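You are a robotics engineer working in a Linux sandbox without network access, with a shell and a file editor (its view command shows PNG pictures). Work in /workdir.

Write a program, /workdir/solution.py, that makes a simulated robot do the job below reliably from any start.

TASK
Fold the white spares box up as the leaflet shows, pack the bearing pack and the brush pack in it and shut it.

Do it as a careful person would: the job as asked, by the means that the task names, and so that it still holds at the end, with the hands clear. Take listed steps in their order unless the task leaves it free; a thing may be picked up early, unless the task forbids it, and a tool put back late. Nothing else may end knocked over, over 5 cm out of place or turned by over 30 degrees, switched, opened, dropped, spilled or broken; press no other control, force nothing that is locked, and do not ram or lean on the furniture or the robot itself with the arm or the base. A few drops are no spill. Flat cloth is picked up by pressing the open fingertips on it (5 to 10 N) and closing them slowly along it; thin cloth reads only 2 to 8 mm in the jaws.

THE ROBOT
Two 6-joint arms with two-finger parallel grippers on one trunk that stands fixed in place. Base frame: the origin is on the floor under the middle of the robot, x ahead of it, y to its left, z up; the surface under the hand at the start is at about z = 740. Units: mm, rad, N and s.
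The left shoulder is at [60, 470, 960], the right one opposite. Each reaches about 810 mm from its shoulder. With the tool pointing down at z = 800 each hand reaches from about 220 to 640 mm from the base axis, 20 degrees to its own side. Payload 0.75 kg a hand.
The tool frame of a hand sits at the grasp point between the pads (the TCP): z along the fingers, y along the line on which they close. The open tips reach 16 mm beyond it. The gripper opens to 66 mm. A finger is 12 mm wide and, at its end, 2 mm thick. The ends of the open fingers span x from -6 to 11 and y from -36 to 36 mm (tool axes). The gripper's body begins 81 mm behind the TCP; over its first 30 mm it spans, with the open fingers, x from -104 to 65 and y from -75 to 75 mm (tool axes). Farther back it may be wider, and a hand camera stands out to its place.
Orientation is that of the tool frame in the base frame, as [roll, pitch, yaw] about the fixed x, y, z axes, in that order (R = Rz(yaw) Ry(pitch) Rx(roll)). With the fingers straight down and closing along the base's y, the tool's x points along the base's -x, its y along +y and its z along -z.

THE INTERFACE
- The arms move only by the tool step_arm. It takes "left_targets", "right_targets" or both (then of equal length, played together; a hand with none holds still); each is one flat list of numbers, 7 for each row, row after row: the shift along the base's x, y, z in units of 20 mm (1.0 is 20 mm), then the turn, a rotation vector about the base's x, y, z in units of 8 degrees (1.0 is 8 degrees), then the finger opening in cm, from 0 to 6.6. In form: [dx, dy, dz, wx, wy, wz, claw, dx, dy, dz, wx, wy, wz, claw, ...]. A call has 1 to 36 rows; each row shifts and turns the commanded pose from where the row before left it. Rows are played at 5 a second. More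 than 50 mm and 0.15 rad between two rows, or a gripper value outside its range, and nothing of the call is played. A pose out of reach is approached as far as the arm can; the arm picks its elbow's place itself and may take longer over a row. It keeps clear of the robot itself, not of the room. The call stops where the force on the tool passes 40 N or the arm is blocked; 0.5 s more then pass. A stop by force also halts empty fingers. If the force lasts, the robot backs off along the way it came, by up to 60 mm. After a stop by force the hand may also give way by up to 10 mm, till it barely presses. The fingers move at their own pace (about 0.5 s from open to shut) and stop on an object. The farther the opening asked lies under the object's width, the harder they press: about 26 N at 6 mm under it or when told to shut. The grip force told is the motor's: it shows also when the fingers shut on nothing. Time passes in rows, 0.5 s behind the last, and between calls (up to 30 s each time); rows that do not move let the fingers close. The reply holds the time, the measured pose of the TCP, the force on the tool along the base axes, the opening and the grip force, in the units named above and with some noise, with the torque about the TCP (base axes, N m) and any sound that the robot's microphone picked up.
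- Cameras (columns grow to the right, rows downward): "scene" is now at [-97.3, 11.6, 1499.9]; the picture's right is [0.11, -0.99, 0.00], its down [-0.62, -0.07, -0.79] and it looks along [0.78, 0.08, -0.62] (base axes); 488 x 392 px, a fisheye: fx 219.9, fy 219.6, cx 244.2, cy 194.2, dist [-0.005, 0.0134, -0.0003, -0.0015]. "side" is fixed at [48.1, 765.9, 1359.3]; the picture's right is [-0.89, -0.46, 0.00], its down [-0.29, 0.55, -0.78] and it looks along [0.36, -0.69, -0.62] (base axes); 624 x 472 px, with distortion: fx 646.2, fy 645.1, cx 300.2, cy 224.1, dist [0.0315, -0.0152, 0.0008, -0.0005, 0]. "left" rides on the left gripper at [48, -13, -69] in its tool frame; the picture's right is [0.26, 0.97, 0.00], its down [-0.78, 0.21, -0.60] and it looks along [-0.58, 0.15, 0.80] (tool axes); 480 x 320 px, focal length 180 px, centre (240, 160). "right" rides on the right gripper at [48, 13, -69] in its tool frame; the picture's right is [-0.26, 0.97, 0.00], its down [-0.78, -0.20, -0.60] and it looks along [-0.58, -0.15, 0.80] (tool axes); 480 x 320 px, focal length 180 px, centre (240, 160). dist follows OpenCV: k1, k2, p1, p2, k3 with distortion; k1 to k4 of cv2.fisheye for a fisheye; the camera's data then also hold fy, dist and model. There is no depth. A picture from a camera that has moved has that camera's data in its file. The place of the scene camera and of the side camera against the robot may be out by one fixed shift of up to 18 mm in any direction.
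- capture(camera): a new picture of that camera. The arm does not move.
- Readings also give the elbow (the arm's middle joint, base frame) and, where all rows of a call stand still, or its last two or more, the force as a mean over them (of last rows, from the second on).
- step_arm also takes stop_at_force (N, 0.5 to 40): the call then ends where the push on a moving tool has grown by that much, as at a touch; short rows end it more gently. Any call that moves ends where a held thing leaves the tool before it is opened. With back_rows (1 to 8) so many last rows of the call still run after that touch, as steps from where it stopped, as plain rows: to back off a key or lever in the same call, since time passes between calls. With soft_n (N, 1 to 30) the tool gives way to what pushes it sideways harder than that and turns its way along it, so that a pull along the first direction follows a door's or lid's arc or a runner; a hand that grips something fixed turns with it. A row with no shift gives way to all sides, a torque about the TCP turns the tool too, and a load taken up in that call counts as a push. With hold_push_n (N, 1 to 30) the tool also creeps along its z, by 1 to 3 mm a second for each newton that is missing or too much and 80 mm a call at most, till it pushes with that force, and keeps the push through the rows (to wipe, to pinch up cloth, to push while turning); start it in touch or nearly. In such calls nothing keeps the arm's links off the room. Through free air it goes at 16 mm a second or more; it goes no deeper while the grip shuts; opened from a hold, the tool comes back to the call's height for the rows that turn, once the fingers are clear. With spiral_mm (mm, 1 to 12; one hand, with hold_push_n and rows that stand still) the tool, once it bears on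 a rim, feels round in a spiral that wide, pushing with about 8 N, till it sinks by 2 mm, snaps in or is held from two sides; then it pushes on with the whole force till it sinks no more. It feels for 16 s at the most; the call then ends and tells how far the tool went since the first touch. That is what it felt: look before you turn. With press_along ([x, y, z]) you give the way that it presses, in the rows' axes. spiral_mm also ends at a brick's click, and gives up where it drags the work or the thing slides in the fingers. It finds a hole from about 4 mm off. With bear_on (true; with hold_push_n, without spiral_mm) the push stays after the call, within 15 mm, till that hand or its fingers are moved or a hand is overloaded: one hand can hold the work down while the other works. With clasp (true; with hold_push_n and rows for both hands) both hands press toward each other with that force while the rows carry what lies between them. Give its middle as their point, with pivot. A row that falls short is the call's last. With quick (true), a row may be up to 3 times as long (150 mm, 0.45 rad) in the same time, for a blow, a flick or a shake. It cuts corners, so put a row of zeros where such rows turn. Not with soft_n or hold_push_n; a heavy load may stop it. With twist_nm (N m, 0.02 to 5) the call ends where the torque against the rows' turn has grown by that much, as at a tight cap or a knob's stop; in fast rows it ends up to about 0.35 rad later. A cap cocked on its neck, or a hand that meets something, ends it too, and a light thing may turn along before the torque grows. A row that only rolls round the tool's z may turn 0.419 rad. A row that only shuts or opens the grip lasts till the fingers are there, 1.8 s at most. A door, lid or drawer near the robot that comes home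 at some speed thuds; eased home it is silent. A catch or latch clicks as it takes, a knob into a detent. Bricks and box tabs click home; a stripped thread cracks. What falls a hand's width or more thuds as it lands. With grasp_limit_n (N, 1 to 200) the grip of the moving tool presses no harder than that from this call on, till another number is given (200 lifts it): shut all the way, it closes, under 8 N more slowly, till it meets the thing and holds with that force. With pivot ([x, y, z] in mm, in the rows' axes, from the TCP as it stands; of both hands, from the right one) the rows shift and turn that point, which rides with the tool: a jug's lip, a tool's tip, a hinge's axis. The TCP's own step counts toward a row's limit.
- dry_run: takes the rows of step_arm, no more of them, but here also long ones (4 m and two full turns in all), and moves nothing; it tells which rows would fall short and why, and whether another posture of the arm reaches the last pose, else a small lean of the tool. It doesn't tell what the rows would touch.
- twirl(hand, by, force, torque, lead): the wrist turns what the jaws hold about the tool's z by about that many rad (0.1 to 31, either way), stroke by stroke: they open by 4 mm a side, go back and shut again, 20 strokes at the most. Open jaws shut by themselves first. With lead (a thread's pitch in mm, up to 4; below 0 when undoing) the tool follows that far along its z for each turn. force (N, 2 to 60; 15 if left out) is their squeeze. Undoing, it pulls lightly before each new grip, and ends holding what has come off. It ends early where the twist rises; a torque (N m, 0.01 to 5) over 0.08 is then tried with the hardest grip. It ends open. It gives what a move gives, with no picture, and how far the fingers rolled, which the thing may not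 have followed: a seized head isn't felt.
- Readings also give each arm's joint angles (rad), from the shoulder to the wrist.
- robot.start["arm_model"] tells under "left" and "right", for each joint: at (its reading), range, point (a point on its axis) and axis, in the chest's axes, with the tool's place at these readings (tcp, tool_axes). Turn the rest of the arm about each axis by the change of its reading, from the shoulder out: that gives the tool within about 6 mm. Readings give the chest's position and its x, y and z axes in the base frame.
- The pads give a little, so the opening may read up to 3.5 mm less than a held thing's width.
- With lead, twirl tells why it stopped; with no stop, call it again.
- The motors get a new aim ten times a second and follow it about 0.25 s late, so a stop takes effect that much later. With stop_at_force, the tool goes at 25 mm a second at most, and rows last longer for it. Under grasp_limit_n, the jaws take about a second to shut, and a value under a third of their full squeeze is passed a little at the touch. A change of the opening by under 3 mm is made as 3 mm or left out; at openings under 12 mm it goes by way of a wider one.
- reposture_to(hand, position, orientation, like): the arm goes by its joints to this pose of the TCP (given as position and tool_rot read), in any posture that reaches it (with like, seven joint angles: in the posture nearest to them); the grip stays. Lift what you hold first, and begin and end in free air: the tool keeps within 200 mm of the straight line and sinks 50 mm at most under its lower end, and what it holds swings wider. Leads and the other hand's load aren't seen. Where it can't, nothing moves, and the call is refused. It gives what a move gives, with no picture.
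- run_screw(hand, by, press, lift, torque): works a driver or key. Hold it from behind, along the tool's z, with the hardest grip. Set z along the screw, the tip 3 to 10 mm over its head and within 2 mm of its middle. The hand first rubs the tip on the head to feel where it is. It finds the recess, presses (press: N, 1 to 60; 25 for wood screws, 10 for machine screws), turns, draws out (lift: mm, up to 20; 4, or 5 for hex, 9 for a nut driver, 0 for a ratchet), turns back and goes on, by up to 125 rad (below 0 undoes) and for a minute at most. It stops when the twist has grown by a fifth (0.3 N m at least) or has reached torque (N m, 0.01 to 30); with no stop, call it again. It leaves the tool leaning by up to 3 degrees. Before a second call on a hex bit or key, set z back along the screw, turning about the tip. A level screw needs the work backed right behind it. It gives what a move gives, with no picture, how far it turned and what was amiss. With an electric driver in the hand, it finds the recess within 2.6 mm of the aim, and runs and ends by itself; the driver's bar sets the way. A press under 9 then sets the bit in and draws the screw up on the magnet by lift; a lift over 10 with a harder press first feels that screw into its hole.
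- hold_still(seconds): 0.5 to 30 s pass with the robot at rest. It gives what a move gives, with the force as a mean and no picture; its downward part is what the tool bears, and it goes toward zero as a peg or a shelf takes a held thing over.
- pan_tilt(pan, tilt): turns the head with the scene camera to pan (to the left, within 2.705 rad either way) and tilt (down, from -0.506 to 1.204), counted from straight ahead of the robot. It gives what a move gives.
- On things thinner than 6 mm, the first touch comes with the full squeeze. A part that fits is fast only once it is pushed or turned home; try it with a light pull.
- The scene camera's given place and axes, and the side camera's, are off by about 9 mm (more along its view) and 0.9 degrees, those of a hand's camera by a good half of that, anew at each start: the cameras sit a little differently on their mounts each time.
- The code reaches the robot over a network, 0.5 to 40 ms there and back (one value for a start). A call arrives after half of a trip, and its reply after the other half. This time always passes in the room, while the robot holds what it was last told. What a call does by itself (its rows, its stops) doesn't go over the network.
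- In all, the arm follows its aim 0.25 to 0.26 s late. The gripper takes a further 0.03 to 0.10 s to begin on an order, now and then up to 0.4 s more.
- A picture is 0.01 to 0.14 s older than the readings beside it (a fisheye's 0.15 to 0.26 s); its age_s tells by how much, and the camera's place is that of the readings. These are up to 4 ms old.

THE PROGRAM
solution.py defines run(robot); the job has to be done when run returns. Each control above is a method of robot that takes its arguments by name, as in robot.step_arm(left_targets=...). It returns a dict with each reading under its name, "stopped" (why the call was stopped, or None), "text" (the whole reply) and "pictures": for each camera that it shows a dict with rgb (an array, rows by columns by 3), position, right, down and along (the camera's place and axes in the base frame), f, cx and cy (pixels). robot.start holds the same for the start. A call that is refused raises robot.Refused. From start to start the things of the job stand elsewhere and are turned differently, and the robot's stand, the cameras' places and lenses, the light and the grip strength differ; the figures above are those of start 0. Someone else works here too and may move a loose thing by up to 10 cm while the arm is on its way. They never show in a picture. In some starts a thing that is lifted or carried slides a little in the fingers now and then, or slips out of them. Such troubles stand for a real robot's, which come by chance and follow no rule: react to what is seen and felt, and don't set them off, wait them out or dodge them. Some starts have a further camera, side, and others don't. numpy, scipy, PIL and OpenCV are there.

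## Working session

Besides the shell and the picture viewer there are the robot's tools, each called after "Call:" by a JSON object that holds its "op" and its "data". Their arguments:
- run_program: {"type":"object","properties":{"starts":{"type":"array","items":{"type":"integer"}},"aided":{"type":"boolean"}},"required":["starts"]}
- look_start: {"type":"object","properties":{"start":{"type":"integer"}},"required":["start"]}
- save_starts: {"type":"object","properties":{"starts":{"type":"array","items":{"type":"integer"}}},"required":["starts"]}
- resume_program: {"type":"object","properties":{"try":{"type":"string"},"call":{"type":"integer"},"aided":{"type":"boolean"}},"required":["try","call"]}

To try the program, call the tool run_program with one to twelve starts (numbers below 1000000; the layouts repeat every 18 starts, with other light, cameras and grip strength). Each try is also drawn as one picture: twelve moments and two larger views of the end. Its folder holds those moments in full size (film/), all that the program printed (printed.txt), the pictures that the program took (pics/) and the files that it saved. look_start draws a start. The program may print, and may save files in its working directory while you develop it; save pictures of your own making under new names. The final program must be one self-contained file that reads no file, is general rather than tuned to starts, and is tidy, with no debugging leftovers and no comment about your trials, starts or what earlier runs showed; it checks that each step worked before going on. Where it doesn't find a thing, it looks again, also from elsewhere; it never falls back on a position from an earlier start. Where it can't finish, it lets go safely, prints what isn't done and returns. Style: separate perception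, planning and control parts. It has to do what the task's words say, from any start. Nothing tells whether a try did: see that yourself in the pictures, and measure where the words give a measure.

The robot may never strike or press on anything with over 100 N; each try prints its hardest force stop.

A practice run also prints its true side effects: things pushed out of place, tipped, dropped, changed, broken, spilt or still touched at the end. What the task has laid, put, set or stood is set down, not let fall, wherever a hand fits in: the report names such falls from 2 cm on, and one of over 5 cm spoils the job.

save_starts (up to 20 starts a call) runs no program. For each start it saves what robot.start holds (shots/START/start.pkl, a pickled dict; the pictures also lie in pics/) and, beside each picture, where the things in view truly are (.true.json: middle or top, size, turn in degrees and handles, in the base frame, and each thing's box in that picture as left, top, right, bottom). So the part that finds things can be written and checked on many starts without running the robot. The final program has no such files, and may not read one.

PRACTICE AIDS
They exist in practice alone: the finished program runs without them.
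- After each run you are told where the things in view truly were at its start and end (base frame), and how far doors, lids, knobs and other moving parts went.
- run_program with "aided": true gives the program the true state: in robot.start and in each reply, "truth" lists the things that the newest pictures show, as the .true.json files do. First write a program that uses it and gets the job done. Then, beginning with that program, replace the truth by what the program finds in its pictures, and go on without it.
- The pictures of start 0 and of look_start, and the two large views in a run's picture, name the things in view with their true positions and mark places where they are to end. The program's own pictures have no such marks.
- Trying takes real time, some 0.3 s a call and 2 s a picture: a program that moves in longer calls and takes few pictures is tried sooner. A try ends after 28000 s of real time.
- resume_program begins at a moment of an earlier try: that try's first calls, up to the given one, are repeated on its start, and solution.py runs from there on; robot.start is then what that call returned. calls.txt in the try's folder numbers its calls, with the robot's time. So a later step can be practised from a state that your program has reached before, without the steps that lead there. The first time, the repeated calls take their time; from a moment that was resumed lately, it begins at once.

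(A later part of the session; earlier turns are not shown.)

Call:
{"op": "run_program", "data": {"starts": [180,181,182,183,184,185,186,187,188,189,190,191], "aided": true}}

```text
start 180: the program ran to its end; ended at 645 s after 369 calls; force stops 0; side effects: none; picture: runs/070_start180/film.png
truly, at the start (base frame, mm): white spares box middle [426.0, 119.0, 741.0], turned -10.0 degrees; bearing pack middle [370.0, -135.0, 748.0], turned -9.0 degrees; white spares box inside top [427.0, 121.0, 743.0], turned -10.0 degrees; brush pack middle [488.0, -161.0, 748.0], turned -16.0 degrees; white spares box left side middle [319.0, 138.0, 741.0], turned to -0.0 degrees (shut 90.0, open 0.0); white spares box left back ear middle [338.0, 244.0, 741.0], turned to 0.0 degrees (shut 90.0, open 0.0); white spares box left front ear middle [300.0, 32.0, 741.0], turned to -0.0 degrees (shut 90.0, open 0.0); white spares box back wall middle [445.0, 227.0, 741.0], turned to -0.0 degrees (shut 90.0, open 0.0); white spares box front wall middle [407.0, 11.0, 741.0], turned to -0.0 degrees (shut 90.0, open 0.0); white spares box wall top middle [402.0, -19.0, 741.0], turned to -0.0 degrees (shut 90.0, open 0.0); white spares box left lid wing middle [367.0, 349.0, 741.0], turned to 0.0 degrees (shut 90.0, open 0.0); white spares box inner wall middle [396.0, -49.0, 741.0], turned to -0.0 degrees (shut 90.0, open 0.0); white spares box right side middle [534.0, 100.0, 741.0], turned to -0.0 degrees (shut 90.0, open 0.0); white spares box lid middle [463.0, 329.0, 741.0], turned to 0.0 degrees (shut 90.0, open 0.0); white spares box right back ear middle [552.0, 206.0, 741.0], turned to 0.0 degrees (shut 90.0, open 0.0); white spares box right front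 ear middle [515.0, -6.0, 741.0], turned to -0.0 degrees (shut 90.0, open 0.0)
truly, at the end (base frame, mm): white spares box middle [410.0, -57.0, 742.0], turned 1.0 degrees; bearing pack middle [329.0, -370.0, 748.0], turned 1.0 degrees; white spares box inside top [410.0, -55.0, 743.0], turned 1.0 degrees; brush pack middle [468.0, -371.0, 748.0], turned 0.0 degrees; white spares box lid flap middle [406.0, 255.0, 741.0], turned to -0.0 degrees (shut 90.0, open 0.0); white spares box inner wall middle [412.0, -224.0, 755.0], turned to 27.7 degrees (shut 90.0, open 0.0); white spares box wall top middle [412.0, -197.0, 742.0], turned to 1.8 degrees (shut 90.0, open 0.0); white spares box left front ear middle [355.0, -136.0, 773.0], turned to 89.0 degrees (shut 90.0, open 0.0); white spares box left lid wing middle [309.0, 158.0, 742.0], turned to 0.1 degrees (shut 90.0, open 0.0); white spares box front wall middle [412.0, -166.0, 742.0], turned to -0.0 degrees (shut 90.0, open 0.0); white spares box lid middle [408.0, 156.0, 741.0], turned to -0.0 degrees (shut 90.0, open 0.0); white spares box right front ear middle [500.0, -163.0, 769.0], turned to -9.0 degrees (shut 90.0, open 0.0); white spares box right lid wing middle [506.0, 161.0, 742.0], turned to 0.2 degrees (shut 90.0, open 0.0); white spares box left side middle [325.0, -58.0, 769.0], turned to 82.7 degrees (shut 90.0, open 0.0); white spares box left back ear middle [324.0, 49.0, 769.0], turned to -0.5 degrees (shut 90.0, open 0.0); white spares box back wall middle [409.0, 52.0, 741.0], turned to 0.0 degrees (shut 90.0, open 0.0)
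truly, parts that move: white spares box left side turns from 90 (shut) to 0 (open) degrees: -0 at the start, -0 to 140.2 on the way, 82.7 at the end; white spares box left back ear turns from 90 (shut) to 0 (open) degrees: 0 at the start, -11.4 to 0.1 on the way, -0.5 at the end; white spares box left front ear turns from 90 (shut) to 0 (open) degrees: -0 at the start, -11.5 to 150.6 on the way, 89 at the end; white spares box back wall turns from 90 (shut) to 0 (open) degrees: -0 at the start, -0 to 0.7 on the way, 0 at the end; white spares box front wall turns from 90 (shut) to 0 (open) degrees: -0 at the start, -0.8 to 0.4 on the way, -0 at the end; white spares box wall top turns from 90 (shut) to 0 (open) degrees: -0 at the start, -0 to 7.9 on the way, 1.8 at the end; white spares box left lid wing turns from 90 (shut) to 0 (open) degrees: 0 at the start, 0 to 0.1 on the way, 0.1 at the end; white spares box inner wall turns from 90 (shut) to 0 (open) degrees: -0 at the start, -0 to 55.4 on the way, 27.7 at the end
Not done: folding the box, packing the bearing pack, packing the brush pack, shutting the box, drawing the hands back (the left front ear doesn't stay in: the right hand doesn't hold what it should).

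start 181: the program ran to its end; ended at 1254 s after 646 calls; force stops 0; side effects: none; picture: runs/070_start181/film.png
truly, at the start (base frame, mm): white spares box middle [449.0, 91.0, 741.0], turned 5.0 degrees; bearing pack middle [483.0, -184.0, 748.0], turned 4.0 degrees; white spares box inside top [449.0, 93.0, 743.0], turned 5.0 degrees; brush pack middle [596.0, -152.0, 748.0], turned -7.0 degrees; white spares box left back ear middle [332.0, 190.0, 741.0], turned to 0.0 degrees (shut 90.0, open 0.0); white spares box back wall middle [440.0, 200.0, 741.0], turned to -0.0 degrees (shut 90.0, open 0.0); white spares box left lid wing middle [334.0, 299.0, 741.0], turned to 0.0 degrees (shut 90.0, open 0.0); white spares box left side middle [340.0, 83.0, 741.0], turned to -0.0 degrees (shut 90.0, open 0.0); white spares box lid middle [432.0, 304.0, 741.0], turned to 0.0 degrees (shut 90.0, open 0.0); white spares box right back ear middle [549.0, 207.0, 741.0], turned to 0.0 degrees (shut 90.0, open 0.0); white spares box right lid wing middle [530.0, 315.0, 741.0], turned to 0.0 degrees (shut 90.0, open 0.0); white spares box right side middle [558.0, 100.0, 741.0], turned to -0.0 degrees (shut 90.0, open 0.0); white spares box lid flap middle [424.0, 403.0, 741.0], turned to 0.0 degrees (shut 90.0, open 0.0); white spares box left front ear middle [349.0, -25.0, 741.0], turned to -0.0 degrees (shut 90.0, open 0.0); white spares box front wall middle [457.0, -18.0, 741.0], turned to -0.0 degrees (shut 90.0, open 0.0); white spares box inner wall middle [462.0, -79.0, 741.0], turned to -0.0 degrees (shut 90.0, open 0.0)
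truly, at the end (base frame, mm): white spares box middle [414.0, -25.0, 741.0], turned -1.0 degrees; bearing pack middle [412.0, -49.0, 751.0], turned 1.0 degrees; white spares box inside top [414.0, -24.0, 743.0], turned -1.0 degrees; brush pack middle [410.0, 11.0, 751.0], turned 0.0 degrees; white spares box wall top middle [413.0, -104.0, 796.0], turned to 92.5 degrees (shut 90.0, open 0.0); white spares box left front ear middle [361.0, -103.0, 769.0], turned to 89.6 degrees (shut 90.0, open 0.0); white spares box front wall middle [413.0, -107.0, 769.0], turned to 89.5 degrees (shut 90.0, open 0.0); white spares box inner wall middle [413.0, -100.0, 769.0], turned to 86.8 degrees (shut 90.0, open 0.0); white spares box lid flap middle [413.0, -96.0, 767.0], turned to 85.5 degrees (shut 90.0, open 0.0); white spares box right front ear middle [465.0, -105.0, 769.0], turned to 89.6 degrees (shut 90.0, open 0.0); white spares box left back ear middle [363.0, 54.0, 769.0], turned to 89.5 degrees (shut 90.0, open 0.0); white spares box back wall middle [415.0, 57.0, 769.0], turned to 88.1 degrees (shut 90.0, open 0.0); white spares box left side middle [332.0, -24.0, 769.0], turned to 89.7 degrees (shut 90.0, open 0.0); white spares box right back ear middle [467.0, 52.0, 769.0], turned to 89.7 degrees (shut 90.0, open 0.0); white spares box left lid wing middle [338.0, -20.0, 772.0], turned to 92.9 degrees (shut 90.0, open 0.0)
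truly, parts that move: white spares box left back ear turns from 90 (shut) to 0 (open) degrees: 0 at the start, -21.6 to 151.3 on the way, 89.5 at the end; white spares box back wall turns from 90 (shut) to 0 (open) degrees: -0 at the start, -2 to 90.5 on the way, 88.1 at the end; white spares box left lid wing turns from 90 (shut) to 0 (open) degrees: 0 at the start, -0.2 to 157.5 on the way, 92.9 at the end; white spares box left side turns from 90 (shut) to 0 (open) degrees: -0 at the start, -0 to 144 on the way, 89.7 at the end; white spares box lid turns from 90 (shut) to 0 (open) degrees: 0 at the start, -3.3 to 94.4 on the way, 94.4 at the end; white spares box right back ear turns from 90 (shut) to 0 (open) degrees: 0 at the start, -10.5 to 153.7 on the way, 89.7 at the end; white spares box right lid wing turns from 90 (shut) to 0 (open) degrees: 0 at the start, -0.1 to 158 on the way, 92.7 at the end; white spares box right side turns from 90 (shut) to 0 (open) degrees: -0 at the start, -0 to 139.8 on the way, 89.7 at the end
The box is folded, packed and shut.

start 182: the program ran to its end; ended at 1445 s after 686 calls; force stops 0; side effects: none; picture: runs/070_start182/film.png
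truly, at the start (base frame, mm): white spares box middle [396.0, 147.0, 741.0], turned 33.0 degrees; bearing pack middle [292.0, -163.0, 748.0], turned -12.0 degrees; white spares box inside top [395.0, 148.0, 743.0], turned 33.0 degrees; brush pack middle [473.0, -205.0, 748.0], turned 43.0 degrees; white spares box left side middle [304.0, 88.0, 741.0], turned to -0.0 degrees (shut 90.0, open 0.0); white spares box left front ear middle [363.0, -3.0, 741.0], turned to -0.0 degrees (shut 90.0, open 0.0); white spares box left back ear middle [246.0, 178.0, 741.0], turned to 0.0 degrees (shut 90.0, open 0.0); white spares box front wall middle [455.0, 55.0, 741.0], turned to -0.0 degrees (shut 90.0, open 0.0); white spares box back wall middle [336.0, 239.0, 741.0], turned to -0.0 degrees (shut 90.0, open 0.0); white spares box wall top middle [472.0, 30.0, 741.0], turned to -0.0 degrees (shut 90.0, open 0.0); white spares box right side middle [487.0, 207.0, 741.0], turned to -0.0 degrees (shut 90.0, open 0.0); white spares box inner wall middle [489.0, 4.0, 741.0], turned to -0.0 degrees (shut 90.0, open 0.0); white spares box right front ear middle [546.0, 116.0, 741.0], turned to -0.0 degrees (shut 90.0, open 0.0); white spares box right back ear middle [428.0, 297.0, 741.0], turned to 0.0 degrees (shut 90.0, open 0.0); white spares box left lid wing middle [195.0, 275.0, 741.0], turned to 0.0 degrees (shut 90.0, open 0.0); white spares box lid middle [279.0, 326.0, 741.0], turned to -0.0 degrees (shut 90.0, open 0.0)
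truly, at the end (base frame, mm): white spares box middle [386.0, -13.0, 741.0], turned 0.0 degrees; bearing pack middle [388.0, -34.0, 751.0], turned 2.0 degrees; white spares box inside top [386.0, -11.0, 743.0], turned 0.0 degrees; brush pack middle [382.0, 26.0, 751.0], turned 0.0 degrees; white spares box wall top middle [387.0, -92.0, 796.0], turned to 92.4 degrees (shut 90.0, open 0.0); white spares box left front ear middle [334.0, -92.0, 769.0], turned to 89.6 degrees (shut 90.0, open 0.0); white spares box front wall middle [387.0, -95.0, 769.0], turned to 89.5 degrees (shut 90.0, open 0.0); white spares box inner wall middle [387.0, -88.0, 769.0], turned to 86.8 degrees (shut 90.0, open 0.0); white spares box lid flap middle [387.0, -83.0, 768.0], turned to 85.6 degrees (shut 90.0, open 0.0); white spares box right front ear middle [439.0, -91.0, 769.0], turned to 89.6 degrees (shut 90.0, open 0.0); white spares box left back ear middle [333.0, 65.0, 769.0], turned to 89.5 degrees (shut 90.0, open 0.0); white spares box back wall middle [386.0, 70.0, 769.0], turned to 87.8 degrees (shut 90.0, open 0.0); white spares box right back ear middle [438.0, 66.0, 769.0], turned to 89.5 degrees (shut 90.0, open 0.0); white spares box left side middle [304.0, -14.0, 769.0], turned to 89.7 degrees (shut 90.0, open 0.0)
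truly, parts that move: white spares box left side turns from 90 (shut) to 0 (open) degrees: -0 at the start, -0 to 142.1 on the way, 89.7 at the end; white spares box left front ear turns from 90 (shut) to 0 (open) degrees: -0 at the start, -16 to 149.5 on the way, 89.6 at the end; white spares box left back ear turns from 90 (shut) to 0 (open) degrees: 0 at the start, -15.9 to 148.9 on the way, 89.5 at the end; white spares box front wall turns from 90 (shut) to 0 (open) degrees: -0 at the start, -0.2 to 90.5 on the way, 89.5 at the end; white spares box back wall turns from 90 (shut) to 0 (open) degrees: -0 at the start, -2.2 to 90.5 on the way, 87.8 at the end; white spares box wall top turns from 90 (shut) to 0 (open) degrees: -0 at the start, -0.1 to 95 on the way, 92.4 at the end; white spares box right side turns from 90 (shut) to 0 (open) degrees: -0 at the start, -0 to 145.6 on the way, 89.7 at the end; white spares box inner wall turns from 90 (shut) to 0 (open) degrees: -0 at the start, -0 to 134.7 on the way, 86.8 at the end
The box is folded, packed and shut.

start 183: the program ran to its end; ended at 1211 s after 596 calls; force stops 0; side effects: none; picture: runs/070_start183/film.png
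truly, at the start (base frame, mm): white spares box middle [428.0, 100.0, 741.0], turned -8.0 degrees; bearing pack middle [387.0, -228.0, 748.0], turned 28.0 degrees; white spares box inside top [428.0, 102.0, 743.0], turned -8.0 degrees; brush pack middle [562.0, -166.0, 748.0], turned -1.0 degrees; white spares box left side middle [320.0, 115.0, 741.0], turned to -0.0 degrees (shut 90.0, open 0.0); white spares box left back ear middle [334.0, 222.0, 741.0], turned to 0.0 degrees (shut 90.0, open 0.0); white spares box left front ear middle [305.0, 9.0, 741.0], turned to -0.0 degrees (shut 90.0, open 0.0); white spares box back wall middle [443.0, 209.0, 741.0], turned to -0.0 degrees (shut 90.0, open 0.0); white spares box front wall middle [413.0, -8.0, 741.0], turned to -0.0 degrees (shut 90.0, open 0.0); white spares box inner wall middle [405.0, -69.0, 741.0], turned to -0.0 degrees (shut 90.0, open 0.0); white spares box wall top middle [409.0, -39.0, 741.0], turned to -0.0 degrees (shut 90.0, open 0.0); white spares box right side middle [536.0, 85.0, 741.0], turned to -0.0 degrees (shut 90.0, open 0.0); white spares box left lid wing middle [360.0, 328.0, 741.0], turned to 0.0 degrees (shut 90.0, open 0.0); white spares box lid middle [457.0, 312.0, 741.0], turned to 0.0 degrees (shut 90.0, open 0.0); white spares box right back ear middle [550.0, 192.0, 741.0], turned to 0.0 degrees (shut 90.0, open 0.0); white spares box right front ear middle [521.0, -21.0, 741.0], turned to -0.0 degrees (shut 90.0, open 0.0)
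truly, at the end (base frame, mm): white spares box middle [378.0, -34.0, 741.0], turned -2.0 degrees; white spares box inside top [378.0, -33.0, 743.0], turned -2.0 degrees; brush pack middle [379.0, 2.0, 751.0], turned -2.0 degrees; white spares box wall top middle [375.0, -113.0, 797.0], turned to 89.7 degrees (shut 90.0, open 0.0); white spares box left front ear middle [323.0, -111.0, 769.0], turned to 89.6 degrees (shut 90.0, open 0.0); white spares box front wall middle [375.0, -116.0, 769.0], turned to 89.5 degrees (shut 90.0, open 0.0); white spares box inner wall middle [375.0, -109.0, 769.0], turned to 89.5 degrees (shut 90.0, open 0.0); white spares box lid flap middle [375.0, -105.0, 768.0], turned to 85.7 degrees (shut 90.0, open 0.0); white spares box right front ear middle [427.0, -115.0, 769.0], turned to 89.6 degrees (shut 90.0, open 0.0); white spares box left back ear middle [328.0, 46.0, 769.0], turned to 89.5 degrees (shut 90.0, open 0.0); white spares box back wall middle [381.0, 48.0, 769.0], turned to 87.8 degrees (shut 90.0, open 0.0); white spares box lid middle [378.0, -27.0, 794.0], turned to 94.1 degrees (shut 90.0, open 0.0); white spares box left side middle [296.0, -32.0, 769.0], turned to 89.7 degrees (shut 90.0, open 0.0); white spares box left lid wing middle [302.0, -27.0, 772.0], turned to 93.4 degrees (shut 90.0, open 0.0); white spares box right back ear middle [433.0, 42.0, 769.0], turned to 89.5 degrees (shut 90.0, open 0.0)
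truly, parts that move: white spares box left side turns from 90 (shut) to 0 (open) degrees: -0 at the start, -0 to 146.5 on the way, 89.7 at the end; white spares box left back ear turns from 90 (shut) to 0 (open) degrees: 0 at the start, -27.9 to 151 on the way, 89.5 at the end; white spares box left front ear turns from 90 (shut) to 0 (open) degrees: -0 at the start, -27.9 to 149.6 on the way, 89.6 at the end; white spares box back wall turns from 90 (shut) to 0 (open) degrees: -0 at the start, -1.7 to 90.5 on the way, 87.8 at the end; white spares box front wall turns from 90 (shut) to 0 (open) degrees: -0 at the start, -0.2 to 90.5 on the way, 89.5 at the end; white spares box inner wall turns from 90 (shut) to 0 (open) degrees: -0 at the start, -0 to 130.4 on the way, 89.5 at the end; white spares box wall top turns from 90 (shut) to 0 (open) degrees: -0 at the start, -0.6 to 91.6 on the way, 89.7 at the end; white spares box right side turns from 90 (shut) to 0 (open) degrees: -0 at the start, -0 to 142.2 on the way, 89.7 at the end
The box is folded, packed and shut.

start 184: the program ran to its end; ended at 1439 s after 698 calls; force stops 0; side effects: none; picture: runs/070_start184/film.png
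truly, at the start (base frame, mm): white spares box middle [362.0, 61.0, 741.0], turned 32.0 degrees; bearing pack middle [280.0, -173.0, 748.0], turned 13.0 degrees; white spares box inside top [361.0, 62.0, 743.0], turned 32.0 degrees; brush pack middle [492.0, -196.0, 748.0], turned 31.0 degrees; white spares box inner wall middle [453.0, -83.0, 741.0], turned to -0.0 degrees (shut 90.0, open 0.0); white spares box left front ear middle [327.0, -88.0, 741.0], turned to -0.0 degrees (shut 90.0, open 0.0); white spares box wall top middle [437.0, -58.0, 741.0], turned to -0.0 degrees (shut 90.0, open 0.0); white spares box front wall middle [421.0, -32.0, 741.0], turned to -0.0 degrees (shut 90.0, open 0.0); white spares box left back ear middle [213.0, 94.0, 741.0], turned to 0.0 degrees (shut 90.0, open 0.0); white spares box left side middle [270.0, 3.0, 741.0], turned to -0.0 degrees (shut 90.0, open 0.0); white spares box back wall middle [304.0, 153.0, 741.0], turned to -0.0 degrees (shut 90.0, open 0.0); white spares box left lid wing middle [164.0, 192.0, 741.0], turned to 0.0 degrees (shut 90.0, open 0.0); white spares box lid middle [248.0, 241.0, 741.0], turned to -0.0 degrees (shut 90.0, open 0.0); white spares box right front ear middle [512.0, 28.0, 741.0], turned to -0.0 degrees (shut 90.0, open 0.0); white spares box right back ear middle [397.0, 210.0, 741.0], turned to 0.0 degrees (shut 90.0, open 0.0); white spares box right side middle [455.0, 119.0, 741.0], turned to -0.0 degrees (shut 90.0, open 0.0)
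truly, at the end (base frame, mm): white spares box middle [383.0, -12.0, 741.0], turned 0.0 degrees; bearing pack middle [382.0, -35.0, 751.0], turned -1.0 degrees; white spares box inside top [383.0, -10.0, 743.0], turned 0.0 degrees; brush pack middle [381.0, 23.0, 751.0], turned 0.0 degrees; white spares box wall top middle [383.0, -91.0, 796.0], turned to 91.9 degrees (shut 90.0, open 0.0); white spares box left front ear middle [331.0, -91.0, 769.0], turned to 89.6 degrees (shut 90.0, open 0.0); white spares box front wall middle [383.0, -94.0, 769.0], turned to 89.5 degrees (shut 90.0, open 0.0); white spares box inner wall middle [383.0, -87.0, 769.0], turned to 87.3 degrees (shut 90.0, open 0.0); white spares box lid flap middle [383.0, -82.0, 768.0], turned to 85.7 degrees (shut 90.0, open 0.0); white spares box right front ear middle [435.0, -90.0, 769.0], turned to 89.6 degrees (shut 90.0, open 0.0); white spares box left back ear middle [331.0, 66.0, 769.0], turned to 89.5 degrees (shut 90.0, open 0.0); white spares box back wall middle [383.0, 71.0, 769.0], turned to 87.8 degrees (shut 90.0, open 0.0); white spares box right back ear middle [435.0, 66.0, 769.0], turned to 89.5 degrees (shut 90.0, open 0.0)
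truly, parts that move: white spares box inner wall turns from 90 (shut) to 0 (open) degrees: -0 at the start, -0 to 134.1 on the way, 87.3 at the end; white spares box left front ear turns from 90 (shut) to 0 (open) degrees: -0 at the start, -8.3 to 148.8 on the way, 89.6 at the end; white spares box wall top turns from 90 (shut) to 0 (open) degrees: -0 at the start, -0.1 to 93.8 on the way, 91.9 at the end; white spares box front wall turns from 90 (shut) to 0 (open) degrees: -0 at the start, -0.2 to 90.5 on the way, 89.5 at the end; white spares box left back ear turns from 90 (shut) to 0 (open) degrees: 0 at the start, -8.3 to 148.6 on the way, 89.5 at the end; white spares box left side turns from 90 (shut) to 0 (open) degrees: -0 at the start, -0 to 138.8 on the way, 89.7 at the end; white spares box back wall turns from 90 (shut) to 0 (open) degrees: -0 at the start, -2.6 to 90.5 on the way, 87.8 at the end; white spares box left lid wing turns from 90 (shut) to 0 (open) degrees: 0 at the start, 0 to 157.1 on the way, 93.2 at the end
The box is folded, packed and shut.

start 185: the program ran to its end; ended at 1409 s after 662 calls; force stops 0; side effects: none; picture: runs/070_start185/film.png
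truly, at the start (base frame, mm): white spares box middle [464.0, 157.0, 741.0], turned 9.0 degrees; bearing pack middle [294.0, -107.0, 748.0], turned -16.0 degrees; white spares box inside top [463.0, 158.0, 743.0], turned 9.0 degrees; brush pack middle [549.0, -115.0, 748.0], turned -26.0 degrees; white spares box left side middle [356.0, 139.0, 741.0], turned to 0.0 degrees (shut 90.0, open 0.0); white spares box left back ear middle [339.0, 245.0, 741.0], turned to 0.0 degrees (shut 90.0, open 0.0); white spares box back wall middle [446.0, 265.0, 741.0], turned to -0.0 degrees (shut 90.0, open 0.0); white spares box left front ear middle [374.0, 33.0, 741.0], turned to -0.0 degrees (shut 90.0, open 0.0); white spares box front wall middle [482.0, 49.0, 741.0], turned to -0.0 degrees (shut 90.0, open 0.0); white spares box wall top middle [487.0, 18.0, 741.0], turned to 0.0 degrees (shut 90.0, open 0.0); white spares box right side middle [571.0, 175.0, 741.0], turned to 0.0 degrees (shut 90.0, open 0.0); white spares box left lid wing middle [331.0, 354.0, 741.0], turned to 0.0 degrees (shut 90.0, open 0.0); white spares box inner wall middle [492.0, -12.0, 741.0], turned to 0.0 degrees (shut 90.0, open 0.0); white spares box right back ear middle [554.0, 281.0, 741.0], turned to 0.0 degrees (shut 90.0, open 0.0); white spares box lid middle [429.0, 367.0, 741.0], turned to 0.0 degrees (shut 90.0, open 0.0); white spares box right front ear middle [589.0, 69.0, 741.0], turned to -0.0 degrees (shut 90.0, open 0.0)
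truly, at the end (base frame, mm): white spares box middle [386.0, -13.0, 741.0], turned -1.0 degrees; bearing pack middle [386.0, -34.0, 751.0], turned 1.0 degrees; white spares box inside top [386.0, -11.0, 743.0], turned -1.0 degrees; brush pack middle [385.0, 27.0, 751.0], turned -1.0 degrees; white spares box wall top middle [385.0, -92.0, 796.0], turned to 91.9 degrees (shut 90.0, open 0.0); white spares box left front ear middle [333.0, -91.0, 769.0], turned to 89.6 degrees (shut 90.0, open 0.0); white spares box front wall middle [385.0, -95.0, 769.0], turned to 89.5 degrees (shut 90.0, open 0.0); white spares box inner wall middle [385.0, -88.0, 769.0], turned to 87.4 degrees (shut 90.0, open 0.0); white spares box lid flap middle [385.0, -83.0, 769.0], turned to 86.0 degrees (shut 90.0, open 0.0); white spares box left back ear middle [334.0, 66.0, 769.0], turned to 89.5 degrees (shut 90.0, open 0.0); white spares box back wall middle [387.0, 70.0, 769.0], turned to 87.8 degrees (shut 90.0, open 0.0); white spares box right front ear middle [437.0, -92.0, 769.0], turned to 89.6 degrees (shut 90.0, open 0.0); white spares box right back ear middle [439.0, 65.0, 769.0], turned to 89.5 degrees (shut 90.0, open 0.0)
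truly, parts that move: white spares box left side turns from 90 (shut) to 0 (open) degrees: 0 at the start, 0 to 143.6 on the way, 89.8 at the end; white spares box left back ear turns from 90 (shut) to 0 (open) degrees: 0 at the start, -20.5 to 148.6 on the way, 89.5 at the end; white spares box back wall turns from 90 (shut) to 0 (open) degrees: -0 at the start, -1.7 to 90.5 on the way, 87.8 at the end; white spares box left front ear turns from 90 (shut) to 0 (open) degrees: -0 at the start, -20.5 to 149.9 on the way, 89.6 at the end; white spares box front wall turns from 90 (shut) to 0 (open) degrees: -0 at the start, -0.2 to 90.5 on the way, 89.5 at the end; white spares box wall top turns from 90 (shut) to 0 (open) degrees: 0 at the start, -0.4 to 93.8 on the way, 91.9 at the end; white spares box right side turns from 90 (shut) to 0 (open) degrees: 0 at the start, 0 to 143.5 on the way, 89.6 at the end; white spares box left lid wing turns from 90 (shut) to 0 (open) degrees: 0 at the start, 0 to 156.9 on the way, 93 at the end
The box is folded, packed and shut.

start 186: the program ran to its end; ended at 1365 s after 644 calls; force stops 0; side effects: none; picture: runs/070_start186/film.png
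truly, at the start (base frame, mm): white spares box middle [321.0, 182.0, 741.0], turned 12.0 degrees; bearing pack middle [273.0, -161.0, 748.0], turned 5.0 degrees; white spares box inside top [321.0, 183.0, 743.0], turned 12.0 degrees; brush pack middle [328.0, -88.0, 748.0], turned 12.0 degrees; white spares box right side middle [428.0, 205.0, 741.0], turned to -0.0 degrees (shut 90.0, open 0.0); white spares box right back ear middle [405.0, 310.0, 741.0], turned to 0.0 degrees (shut 90.0, open 0.0); white spares box back wall middle [298.0, 288.0, 741.0], turned to -0.0 degrees (shut 90.0, open 0.0); white spares box right front ear middle [450.0, 99.0, 741.0], turned to -0.0 degrees (shut 90.0, open 0.0); white spares box front wall middle [344.0, 75.0, 741.0], turned to -0.0 degrees (shut 90.0, open 0.0); white spares box left side middle [214.0, 158.0, 741.0], turned to -0.0 degrees (shut 90.0, open 0.0); white spares box wall top middle [351.0, 45.0, 741.0], turned to -0.0 degrees (shut 90.0, open 0.0); white spares box right lid wing middle [371.0, 414.0, 741.0], turned to 0.0 degrees (shut 90.0, open 0.0); white spares box left back ear middle [192.0, 264.0, 741.0], turned to 0.0 degrees (shut 90.0, open 0.0); white spares box lid middle [276.0, 390.0, 741.0], turned to -0.0 degrees (shut 90.0, open 0.0); white spares box inner wall middle [357.0, 15.0, 741.0], turned to -0.0 degrees (shut 90.0, open 0.0); white spares box left front ear middle [237.0, 53.0, 741.0], turned to -0.0 degrees (shut 90.0, open 0.0)
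truly, at the end (base frame, mm): white spares box middle [377.0, -27.0, 741.0], turned -1.0 degrees; bearing pack middle [378.0, -51.0, 751.0], turned 0.0 degrees; white spares box inside top [377.0, -25.0, 743.0], turned -1.0 degrees; brush pack middle [375.0, 6.0, 751.0], turned -1.0 degrees; white spares box wall top middle [376.0, -105.0, 797.0], turned to 88.8 degrees (shut 90.0, open 0.0); white spares box left front ear middle [324.0, -105.0, 769.0], turned to 89.6 degrees (shut 90.0, open 0.0); white spares box front wall middle [376.0, -109.0, 769.0], turned to 89.5 degrees (shut 90.0, open 0.0); white spares box inner wall middle [376.0, -101.0, 769.0], turned to 90.5 degrees (shut 90.0, open 0.0); white spares box lid flap middle [376.0, -97.0, 770.0], turned to 86.2 degrees (shut 90.0, open 0.0); white spares box right front ear middle [428.0, -106.0, 769.0], turned to 89.6 degrees (shut 90.0, open 0.0); white spares box left back ear middle [326.0, 52.0, 769.0], turned to 89.5 degrees (shut 90.0, open 0.0); white spares box back wall middle [378.0, 56.0, 769.0], turned to 87.8 degrees (shut 90.0, open 0.0); white spares box right back ear middle [430.0, 51.0, 769.0], turned to 89.5 degrees (shut 90.0, open 0.0); white spares box left side middle [295.0, -26.0, 769.0], turned to 89.7 degrees (shut 90.0, open 0.0); white spares box lid middle [377.0, -20.0, 795.0], turned to 93.6 degrees (shut 90.0, open 0.0); white spares box left lid wing middle [301.0, -22.0, 773.0], turned to 92.9 degrees (shut 90.0, open 0.0)
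truly, parts that move: white spares box right side turns from 90 (shut) to 0 (open) degrees: -0 at the start, -0 to 141.3 on the way, 89.7 at the end; white spares box right back ear turns from 90 (shut) to 0 (open) degrees: 0 at the start, -13.6 to 152.3 on the way, 89.5 at the end; white spares box back wall turns from 90 (shut) to 0 (open) degrees: -0 at the start, -2.7 to 90.5 on the way, 87.8 at the end; white spares box right front ear turns from 90 (shut) to 0 (open) degrees: -0 at the start, -13.6 to 149 on the way, 89.6 at the end; white spares box front wall turns from 90 (shut) to 0 (open) degrees: -0 at the start, -0.2 to 90.5 on the way, 89.5 at the end; white spares box left side turns from 90 (shut) to 0 (open) degrees: -0 at the start, -0 to 142.3 on the way, 89.7 at the end; white spares box wall top turns from 90 (shut) to 0 (open) degrees: -0 at the start, -0 to 90.7 on the way, 88.8 at the end; white spares box right lid wing turns from 90 (shut) to 0 (open) degrees: 0 at the start, 0 to 159.3 on the way, 94.2 at the end
The box is folded, packed and shut.

start 187: the program ran to its end; ended at 1328 s after 630 calls; force stops 0; side effects: none; picture: runs/070_start187/film.png
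truly, at the start (base frame, mm): white spares box middle [476.0, 82.0, 741.0], turned 12.0 degrees; bearing pack middle [326.0, -228.0, 748.0], turned 3.0 degrees; white spares box inside top [475.0, 83.0, 743.0], turned 12.0 degrees; brush pack middle [459.0, -205.0, 748.0], turned 6.0 degrees; white spares box left front ear middle [392.0, -46.0, 741.0], turned to -0.0 degrees (shut 90.0, open 0.0); white spares box inner wall middle [512.0, -85.0, 741.0], turned to -0.0 degrees (shut 90.0, open 0.0); white spares box wall top middle [506.0, -55.0, 741.0], turned to -0.0 degrees (shut 90.0, open 0.0); white spares box left back ear middle [346.0, 164.0, 741.0], turned to 0.0 degrees (shut 90.0, open 0.0); white spares box front wall middle [499.0, -25.0, 741.0], turned to -0.0 degrees (shut 90.0, open 0.0); white spares box left side middle [369.0, 59.0, 741.0], turned to -0.0 degrees (shut 90.0, open 0.0); white spares box back wall middle [453.0, 189.0, 741.0], turned to -0.0 degrees (shut 90.0, open 0.0); white spares box left lid wing middle [334.0, 273.0, 741.0], turned to 0.0 degrees (shut 90.0, open 0.0); white spares box lid middle [430.0, 290.0, 741.0], turned to 0.0 degrees (shut 90.0, open 0.0); white spares box right front ear middle [605.0, 0.0, 741.0], turned to -0.0 degrees (shut 90.0, open 0.0); white spares box right back ear middle [559.0, 210.0, 741.0], turned to 0.0 degrees (shut 90.0, open 0.0); white spares box right side middle [582.0, 105.0, 741.0], turned to -0.0 degrees (shut 90.0, open 0.0)
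truly, at the end (base frame, mm): white spares box middle [386.0, -29.0, 741.0], turned 1.0 degrees; bearing pack middle [388.0, -49.0, 751.0], turned 2.0 degrees; white spares box inside top [386.0, -27.0, 743.0], turned 1.0 degrees; brush pack middle [384.0, 10.0, 751.0], turned 1.0 degrees; white spares box wall top middle [387.0, -107.0, 796.0], turned to 91.7 degrees (shut 90.0, open 0.0); white spares box left front ear middle [335.0, -108.0, 769.0], turned to 89.6 degrees (shut 90.0, open 0.0); white spares box front wall middle [387.0, -111.0, 769.0], turned to 89.5 degrees (shut 90.0, open 0.0); white spares box inner wall middle [387.0, -104.0, 769.0], turned to 87.5 degrees (shut 90.0, open 0.0); white spares box lid flap middle [387.0, -99.0, 769.0], turned to 85.7 degrees (shut 90.0, open 0.0); white spares box right front ear middle [440.0, -107.0, 769.0], turned to 89.6 degrees (shut 90.0, open 0.0); white spares box left back ear middle [333.0, 49.0, 769.0], turned to 89.5 degrees (shut 90.0, open 0.0); white spares box back wall middle [385.0, 54.0, 769.0], turned to 87.8 degrees (shut 90.0, open 0.0); white spares box right back ear middle [437.0, 50.0, 769.0], turned to 89.5 degrees (shut 90.0, open 0.0); white spares box left side middle [305.0, -30.0, 769.0], turned to 89.7 degrees (shut 90.0, open 0.0); white spares box left lid wing middle [311.0, -26.0, 773.0], turned to 93.7 degrees (shut 90.0, open 0.0); white spares box lid middle [386.0, -22.0, 794.0], turned to 94.0 degrees (shut 90.0, open 0.0)
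truly, parts that move: white spares box left front ear turns from 90 (shut) to 0 (open) degrees: -0 at the start, -24.8 to 149.2 on the way, 89.6 at the end; white spares box inner wall turns from 90 (shut) to 0 (open) degrees: -0 at the start, -0 to 128.9 on the way, 87.5 at the end; white spares box wall top turns from 90 (shut) to 0 (open) degrees: -0 at the start, -0.1 to 94.1 on the way, 91.7 at the end; white spares box left back ear turns from 90 (shut) to 0 (open) degrees: 0 at the start, -24.7 to 150.2 on the way, 89.5 at the end; white spares box front wall turns from 90 (shut) to 0 (open) degrees: -0 at the start, -0.2 to 90.5 on the way, 89.5 at the end; white spares box left side turns from 90 (shut) to 0 (open) degrees: -0 at the start, -0 to 145.2 on the way, 89.7 at the end; white spares box back wall turns from 90 (shut) to 0 (open) degrees: -0 at the start, -1.7 to 90.5 on the way, 87.8 at the end; white spares box left lid wing turns from 90 (shut) to 0 (open) degrees: 0 at the start, 0 to 158.6 on the way, 93.7 at the end
The box is folded, packed and shut.

start 188: the program ran to its end; ended at 1617 s after 737 calls; force stops 1, the hardest at 40 N; side effects: none; picture: runs/070_start188/film.png
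truly, at the start (base frame, mm): white spares box middle [402.0, 132.0, 741.0], turned -1.0 degrees; bearing pack middle [306.0, -244.0, 748.0], turned -44.0 degrees; white spares box inside top [402.0, 133.0, 743.0], turned -1.0 degrees; brush pack middle [502.0, -156.0, 748.0], turned 35.0 degrees; white spares box inner wall middle [398.0, -39.0, 741.0], turned to -0.0 degrees (shut 90.0, open 0.0); white spares box left front ear middle [290.0, 27.0, 741.0], turned to -0.0 degrees (shut 90.0, open 0.0); white spares box left side middle [293.0, 134.0, 741.0], turned to -0.0 degrees (shut 90.0, open 0.0); white spares box wall top middle [399.0, -8.0, 741.0], turned to -0.0 degrees (shut 90.0, open 0.0); white spares box front wall middle [399.0, 23.0, 741.0], turned to -0.0 degrees (shut 90.0, open 0.0); white spares box left back ear middle [296.0, 242.0, 741.0], turned to 0.0 degrees (shut 90.0, open 0.0); white spares box right front ear middle [508.0, 22.0, 741.0], turned to -0.0 degrees (shut 90.0, open 0.0); white spares box back wall middle [405.0, 241.0, 741.0], turned to -0.0 degrees (shut 90.0, open 0.0); white spares box right side middle [511.0, 129.0, 741.0], turned to -0.0 degrees (shut 90.0, open 0.0); white spares box left lid wing middle [309.0, 351.0, 741.0], turned to 0.0 degrees (shut 90.0, open 0.0); white spares box right back ear middle [514.0, 237.0, 741.0], turned to 0.0 degrees (shut 90.0, open 0.0); white spares box lid middle [407.0, 345.0, 741.0], turned to 0.0 degrees (shut 90.0, open 0.0)
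truly, at the end (base frame, mm): white spares box middle [383.0, -18.0, 741.0], turned 0.0 degrees; bearing pack middle [383.0, -43.0, 751.0], turned 0.0 degrees; white spares box inside top [383.0, -17.0, 743.0], turned 0.0 degrees; brush pack middle [380.0, 19.0, 751.0], turned 0.0 degrees; white spares box wall top middle [382.0, -97.0, 797.0], turned to 88.1 degrees (shut 90.0, open 0.0); white spares box left front ear middle [330.0, -97.0, 769.0], turned to 89.6 degrees (shut 90.0, open 0.0); white spares box front wall middle [382.0, -100.0, 769.0], turned to 89.5 degrees (shut 90.0, open 0.0); white spares box inner wall middle [382.0, -93.0, 770.0], turned to 91.2 degrees (shut 90.0, open 0.0); white spares box lid flap middle [383.0, -89.0, 767.0], turned to 85.4 degrees (shut 90.0, open 0.0); white spares box left back ear middle [331.0, 60.0, 769.0], turned to 89.5 degrees (shut 90.0, open 0.0); white spares box back wall middle [383.0, 64.0, 769.0], turned to 88.1 degrees (shut 90.0, open 0.0); white spares box right front ear middle [435.0, -97.0, 769.0], turned to 89.6 degrees (shut 90.0, open 0.0); white spares box right back ear middle [436.0, 60.0, 769.0], turned to 89.5 degrees (shut 90.0, open 0.0); white spares box left side middle [301.0, -18.0, 769.0], turned to 89.7 degrees (shut 90.0, open 0.0)
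truly, parts that move: white spares box inner wall turns from 90 (shut) to 0 (open) degrees: -0 at the start, -0 to 138.8 on the way, 91.2 at the end; white spares box left front ear turns from 90 (shut) to 0 (open) degrees: -0 at the start, -20.6 to 149.6 on the way, 89.6 at the end; white spares box left side turns from 90 (shut) to 0 (open) degrees: -0 at the start, -0 to 143.7 on the way, 89.7 at the end; white spares box wall top turns from 90 (shut) to 0 (open) degrees: -0 at the start, -0 to 90.3 on the way, 88.1 at the end; white spares box front wall turns from 90 (shut) to 0 (open) degrees: -0 at the start, -0.2 to 90.5 on the way, 89.5 at the end; white spares box left back ear turns from 90 (shut) to 0 (open) degrees: 0 at the start, -20.6 to 150.3 on the way, 89.5 at the end; white spares box right front ear turns from 90 (shut) to 0 (open) degrees: -0 at the start, -28.2 to 149.2 on the way, 89.6 at the end; white spares box back wall turns from 90 (shut) to 0 (open) degrees: -0 at the start, -2.9 to 90.5 on the way, 88.1 at the end
The box is folded, packed and shut.

start 189: the program ran to its end; ended at 1311 s after 623 calls; force stops 0; side effects: none; picture: runs/070_start189/film.png
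truly, at the start (base frame, mm): white spares box middle [375.0, 45.0, 741.0], turned -5.0 degrees; bearing pack middle [303.0, -211.0, 748.0], turned 33.0 degrees; white spares box inside top [375.0, 47.0, 743.0], turned -5.0 degrees; brush pack middle [505.0, -218.0, 748.0], turned 4.0 degrees; white spares box left side middle [267.0, 56.0, 741.0], turned to -0.0 degrees (shut 90.0, open 0.0); white spares box left front ear middle [256.0, -51.0, 741.0], turned to -0.0 degrees (shut 90.0, open 0.0); white spares box front wall middle [365.0, -63.0, 741.0], turned to -0.0 degrees (shut 90.0, open 0.0); white spares box left back ear middle [277.0, 163.0, 741.0], turned to 0.0 degrees (shut 90.0, open 0.0); white spares box wall top middle [362.0, -94.0, 741.0], turned to -0.0 degrees (shut 90.0, open 0.0); white spares box back wall middle [386.0, 154.0, 741.0], turned to -0.0 degrees (shut 90.0, open 0.0); white spares box inner wall middle [359.0, -124.0, 741.0], turned to -0.0 degrees (shut 90.0, open 0.0); white spares box right side middle [484.0, 35.0, 741.0], turned to -0.0 degrees (shut 90.0, open 0.0); white spares box right front ear middle [473.0, -72.0, 741.0], turned to -0.0 degrees (shut 90.0, open 0.0); white spares box right back ear middle [494.0, 142.0, 741.0], turned to 0.0 degrees (shut 90.0, open 0.0); white spares box left lid wing middle [298.0, 270.0, 741.0], turned to 0.0 degrees (shut 90.0, open 0.0); white spares box lid middle [396.0, 258.0, 741.0], turned to 0.0 degrees (shut 90.0, open 0.0)
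truly, at the end (base frame, mm): white spares box middle [388.0, -31.0, 741.0], turned 1.0 degrees; bearing pack middle [392.0, -53.0, 751.0], turned 2.0 degrees; white spares box inside top [388.0, -29.0, 743.0], turned 1.0 degrees; brush pack middle [387.0, 4.0, 751.0], turned 1.0 degrees; white spares box wall top middle [389.0, -109.0, 797.0], turned to 90.0 degrees (shut 90.0, open 0.0); white spares box left front ear middle [337.0, -110.0, 769.0], turned to 89.6 degrees (shut 90.0, open 0.0); white spares box front wall middle [389.0, -112.0, 769.0], turned to 89.5 degrees (shut 90.0, open 0.0); white spares box inner wall middle [389.0, -105.0, 769.0], turned to 89.2 degrees (shut 90.0, open 0.0); white spares box lid flap middle [389.0, -101.0, 768.0], turned to 85.7 degrees (shut 90.0, open 0.0); white spares box right front ear middle [442.0, -108.0, 769.0], turned to 89.6 degrees (shut 90.0, open 0.0); white spares box left back ear middle [335.0, 47.0, 769.0], turned to 89.5 degrees (shut 90.0, open 0.0); white spares box back wall middle [387.0, 52.0, 769.0], turned to 87.8 degrees (shut 90.0, open 0.0); white spares box left side middle [307.0, -32.0, 769.0], turned to 89.7 degrees (shut 90.0, open 0.0); white spares box left lid wing middle [311.0, -27.0, 772.0], turned to 89.7 degrees (shut 90.0, open 0.0); white spares box lid middle [388.0, -23.0, 794.0], turned to 94.1 degrees (shut 90.0, open 0.0); white spares box right back ear middle [439.0, 49.0, 769.0], turned to 89.5 degrees (shut 90.0, open 0.0)
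truly, parts that move: white spares box left side turns from 90 (shut) to 0 (open) degrees: -0 at the start, -0 to 142.5 on the way, 89.7 at the end; white spares box left front ear turns from 90 (shut) to 0 (open) degrees: -0 at the start, -17.4 to 149.5 on the way, 89.6 at the end; white spares box front wall turns from 90 (shut) to 0 (open) degrees: -0 at the start, -0.2 to 90.5 on the way, 89.5 at the end; white spares box left back ear turns from 90 (shut) to 0 (open) degrees: 0 at the start, -17.4 to 152.1 on the way, 89.5 at the end; white spares box wall top turns from 90 (shut) to 0 (open) degrees: -0 at the start, -0.1 to 92.1 on the way, 90 at the end; white spares box back wall turns from 90 (shut) to 0 (open) degrees: -0 at the start, -1.7 to 90.5 on the way, 87.8 at the end; white spares box inner wall turns from 90 (shut) to 0 (open) degrees: -0 at the start, -0 to 132.8 on the way, 89.2 at the end; white spares box right side turns from 90 (shut) to 0 (open) degrees: -0 at the start, -0 to 141.4 on the way, 89.7 at the end
The box is folded, packed and shut.

start 190: the program ran to its end; ended at 1332 s after 636 calls; force stops 0; side effects: none; picture: runs/070_start190/film.png
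truly, at the start (base frame, mm): white spares box middle [417.0, 134.0, 741.0], turned -23.0 degrees; bearing pack middle [373.0, -210.0, 748.0], turned -40.0 degrees; white spares box inside top [417.0, 136.0, 743.0], turned -23.0 degrees; brush pack middle [493.0, -236.0, 748.0], turned 5.0 degrees; white spares box left side middle [316.0, 177.0, 741.0], turned to -0.0 degrees (shut 90.0, open 0.0); white spares box left back ear middle [358.0, 276.0, 741.0], turned to 0.0 degrees (shut 90.0, open 0.0); white spares box back wall middle [459.0, 235.0, 741.0], turned to -0.0 degrees (shut 90.0, open 0.0); white spares box left front ear middle [274.0, 78.0, 741.0], turned to -0.0 degrees (shut 90.0, open 0.0); white spares box front wall middle [374.0, 33.0, 741.0], turned to -0.0 degrees (shut 90.0, open 0.0); white spares box right side middle [517.0, 91.0, 741.0], turned to -0.0 degrees (shut 90.0, open 0.0); white spares box left lid wing middle [411.0, 372.0, 741.0], turned to 0.0 degrees (shut 90.0, open 0.0); white spares box lid middle [500.0, 330.0, 741.0], turned to 0.0 degrees (shut 90.0, open 0.0); white spares box right back ear middle [559.0, 191.0, 741.0], turned to 0.0 degrees (shut 90.0, open 0.0); white spares box wall top middle [362.0, 5.0, 741.0], turned to -0.0 degrees (shut 90.0, open 0.0); white spares box inner wall middle [350.0, -23.0, 741.0], turned to -0.0 degrees (shut 90.0, open 0.0); white spares box right front ear middle [475.0, -8.0, 741.0], turned to -0.0 degrees (shut 90.0, open 0.0)
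truly, at the end (base frame, mm): white spares box middle [385.0, -31.0, 741.0], turned 0.0 degrees; bearing pack middle [385.0, -53.0, 751.0], turned 1.0 degrees; brush pack middle [379.0, 4.0, 751.0], turned 1.0 degrees; white spares box wall top middle [385.0, -109.0, 797.0], turned to 83.7 degrees (shut 90.0, open 0.0); white spares box left front ear middle [333.0, -109.0, 769.0], turned to 89.6 degrees (shut 90.0, open 0.0); white spares box front wall middle [385.0, -113.0, 769.0], turned to 89.5 degrees (shut 90.0, open 0.0); white spares box inner wall middle [385.0, -105.0, 770.0], turned to 95.5 degrees (shut 90.0, open 0.0); white spares box lid flap middle [385.0, -101.0, 768.0], turned to 85.7 degrees (shut 90.0, open 0.0); white spares box right front ear middle [438.0, -109.0, 769.0], turned to 89.6 degrees (shut 90.0, open 0.0); white spares box left back ear middle [332.0, 47.0, 769.0], turned to 89.5 degrees (shut 90.0, open 0.0); white spares box back wall middle [384.0, 52.0, 769.0], turned to 87.8 degrees (shut 90.0, open 0.0); white spares box left side middle [304.0, -31.0, 769.0], turned to 90.4 degrees (shut 90.0, open 0.0); white spares box left lid wing middle [308.0, -27.0, 772.0], turned to 91.1 degrees (shut 90.0, open 0.0); white spares box lid middle [385.0, -24.0, 794.0], turned to 94.2 degrees (shut 90.0, open 0.0); white spares box right back ear middle [437.0, 48.0, 769.0], turned to 89.7 degrees (shut 90.0, open 0.0)
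truly, parts that move: white spares box left side turns from 90 (shut) to 0 (open) degrees: -0 at the start, -0 to 142.6 on the way, 90.4 at the end; white spares box left back ear turns from 90 (shut) to 0 (open) degrees: 0 at the start, -17.6 to 152.5 on the way, 89.5 at the end; white spares box back wall turns from 90 (shut) to 0 (open) degrees: -0 at the start, -1.9 to 90.5 on the way, 87.8 at the end; white spares box left front ear turns from 90 (shut) to 0 (open) degrees: -0 at the start, -17.6 to 149.6 on the way, 89.6 at the end; white spares box front wall turns from 90 (shut) to 0 (open) degrees: -0 at the start, -0.2 to 90.5 on the way, 89.5 at the end; white spares box right side turns from 90 (shut) to 0 (open) degrees: -0 at the start, -0.1 to 143.5 on the way, 89.6 at the end; white spares box left lid wing turns from 90 (shut) to 0 (open) degrees: 0 at the start, 0 to 153.3 on the way, 91.1 at the end; white spares box lid turns from 90 (shut) to 0 (open) degrees: 0 at the start, -2.2 to 94.2 on the way, 94.2 at the end
The box is folded, packed and shut.

start 191: the program ran to its end; ended at 1378 s after 648 calls; force stops 0; side effects: none; picture: runs/070_start191/film.png
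truly, at the start (base frame, mm): white spares box middle [442.0, 63.0, 741.0], turned -8.0 degrees; bearing pack middle [268.0, -186.0, 748.0], turned 13.0 degrees; white spares box inside top [442.0, 64.0, 743.0], turned -8.0 degrees; brush pack middle [393.0, -234.0, 748.0], turned -9.0 degrees; white spares box left side middle [334.0, 78.0, 741.0], turned to -0.0 degrees (shut 90.0, open 0.0); white spares box left front ear middle [319.0, -28.0, 741.0], turned to -0.0 degrees (shut 90.0, open 0.0); white spares box front wall middle [426.0, -46.0, 741.0], turned to -0.0 degrees (shut 90.0, open 0.0); white spares box left back ear middle [350.0, 185.0, 741.0], turned to 0.0 degrees (shut 90.0, open 0.0); white spares box wall top middle [422.0, -76.0, 741.0], turned to -0.0 degrees (shut 90.0, open 0.0); white spares box back wall middle [458.0, 171.0, 741.0], turned to -0.0 degrees (shut 90.0, open 0.0); white spares box inner wall middle [417.0, -106.0, 741.0], turned to -0.0 degrees (shut 90.0, open 0.0); white spares box right side middle [550.0, 47.0, 741.0], turned to -0.0 degrees (shut 90.0, open 0.0); white spares box right front ear middle [534.0, -60.0, 741.0], turned to -0.0 degrees (shut 90.0, open 0.0); white spares box right back ear middle [566.0, 153.0, 741.0], turned to 0.0 degrees (shut 90.0, open 0.0); white spares box left lid wing middle [376.0, 291.0, 741.0], turned to 0.0 degrees (shut 90.0, open 0.0); white spares box lid middle [473.0, 274.0, 741.0], turned to 0.0 degrees (shut 90.0, open 0.0)
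truly, at the end (base frame, mm): white spares box middle [385.0, -22.0, 741.0], turned 1.0 degrees; bearing pack middle [386.0, -45.0, 751.0], turned 1.0 degrees; white spares box inside top [385.0, -21.0, 743.0], turned 1.0 degrees; brush pack middle [383.0, 14.0, 751.0], turned 0.0 degrees; white spares box wall top middle [386.0, -101.0, 797.0], turned to 88.5 degrees (shut 90.0, open 0.0); white spares box left front ear middle [333.0, -101.0, 769.0], turned to 89.6 degrees (shut 90.0, open 0.0); white spares box front wall middle [386.0, -104.0, 769.0], turned to 89.5 degrees (shut 90.0, open 0.0); white spares box inner wall middle [386.0, -97.0, 770.0], turned to 90.8 degrees (shut 90.0, open 0.0); white spares box lid flap middle [386.0, -93.0, 769.0], turned to 86.0 degrees (shut 90.0, open 0.0); white spares box right front ear middle [438.0, -100.0, 769.0], turned to 89.6 degrees (shut 90.0, open 0.0); white spares box left back ear middle [332.0, 56.0, 769.0], turned to 89.7 degrees (shut 90.0, open 0.0); white spares box back wall middle [384.0, 60.0, 769.0], turned to 87.9 degrees (shut 90.0, open 0.0); white spares box right back ear middle [437.0, 56.0, 769.0], turned to 90.0 degrees (shut 90.0, open 0.0); white spares box left side middle [303.0, -23.0, 769.0], turned to 89.7 degrees (shut 90.0, open 0.0); white spares box left lid wing middle [308.0, -19.0, 773.0], turned to 88.8 degrees (shut 90.0, open 0.0); white spares box lid middle [385.0, -15.0, 794.0], turned to 93.8 degrees (shut 90.0, open 0.0)
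truly, parts that move: white spares box left side turns from 90 (shut) to 0 (open) degrees: -0 at the start, -0 to 143.2 on the way, 89.7 at the end; white spares box left front ear turns from 90 (shut) to 0 (open) degrees: -0 at the start, -19.5 to 149.2 on the way, 89.6 at the end; white spares box front wall turns from 90 (shut) to 0 (open) degrees: -0 at the start, -0.2 to 90.5 on the way, 89.5 at the end; white spares box left back ear turns from 90 (shut) to 0 (open) degrees: 0 at the start, -19.5 to 151.2 on the way, 89.7 at the end; white spares box wall top turns from 90 (shut) to 0 (open) degrees: -0 at the start, -0 to 90.4 on the way, 88.5 at the end; white spares box back wall turns from 90 (shut) to 0 (open) degrees: -0 at the start, -2.2 to 90.5 on the way, 87.9 at the end; white spares box inner wall turns from 90 (shut) to 0 (open) degrees: -0 at the start, -0 to 128.6 on the way, 90.8 at the end; white spares box right side turns from 90 (shut) to 0 (open) degrees: -0 at the start, -0 to 142 on the way, 89.7 at the end
The box is folded, packed and shut.
```

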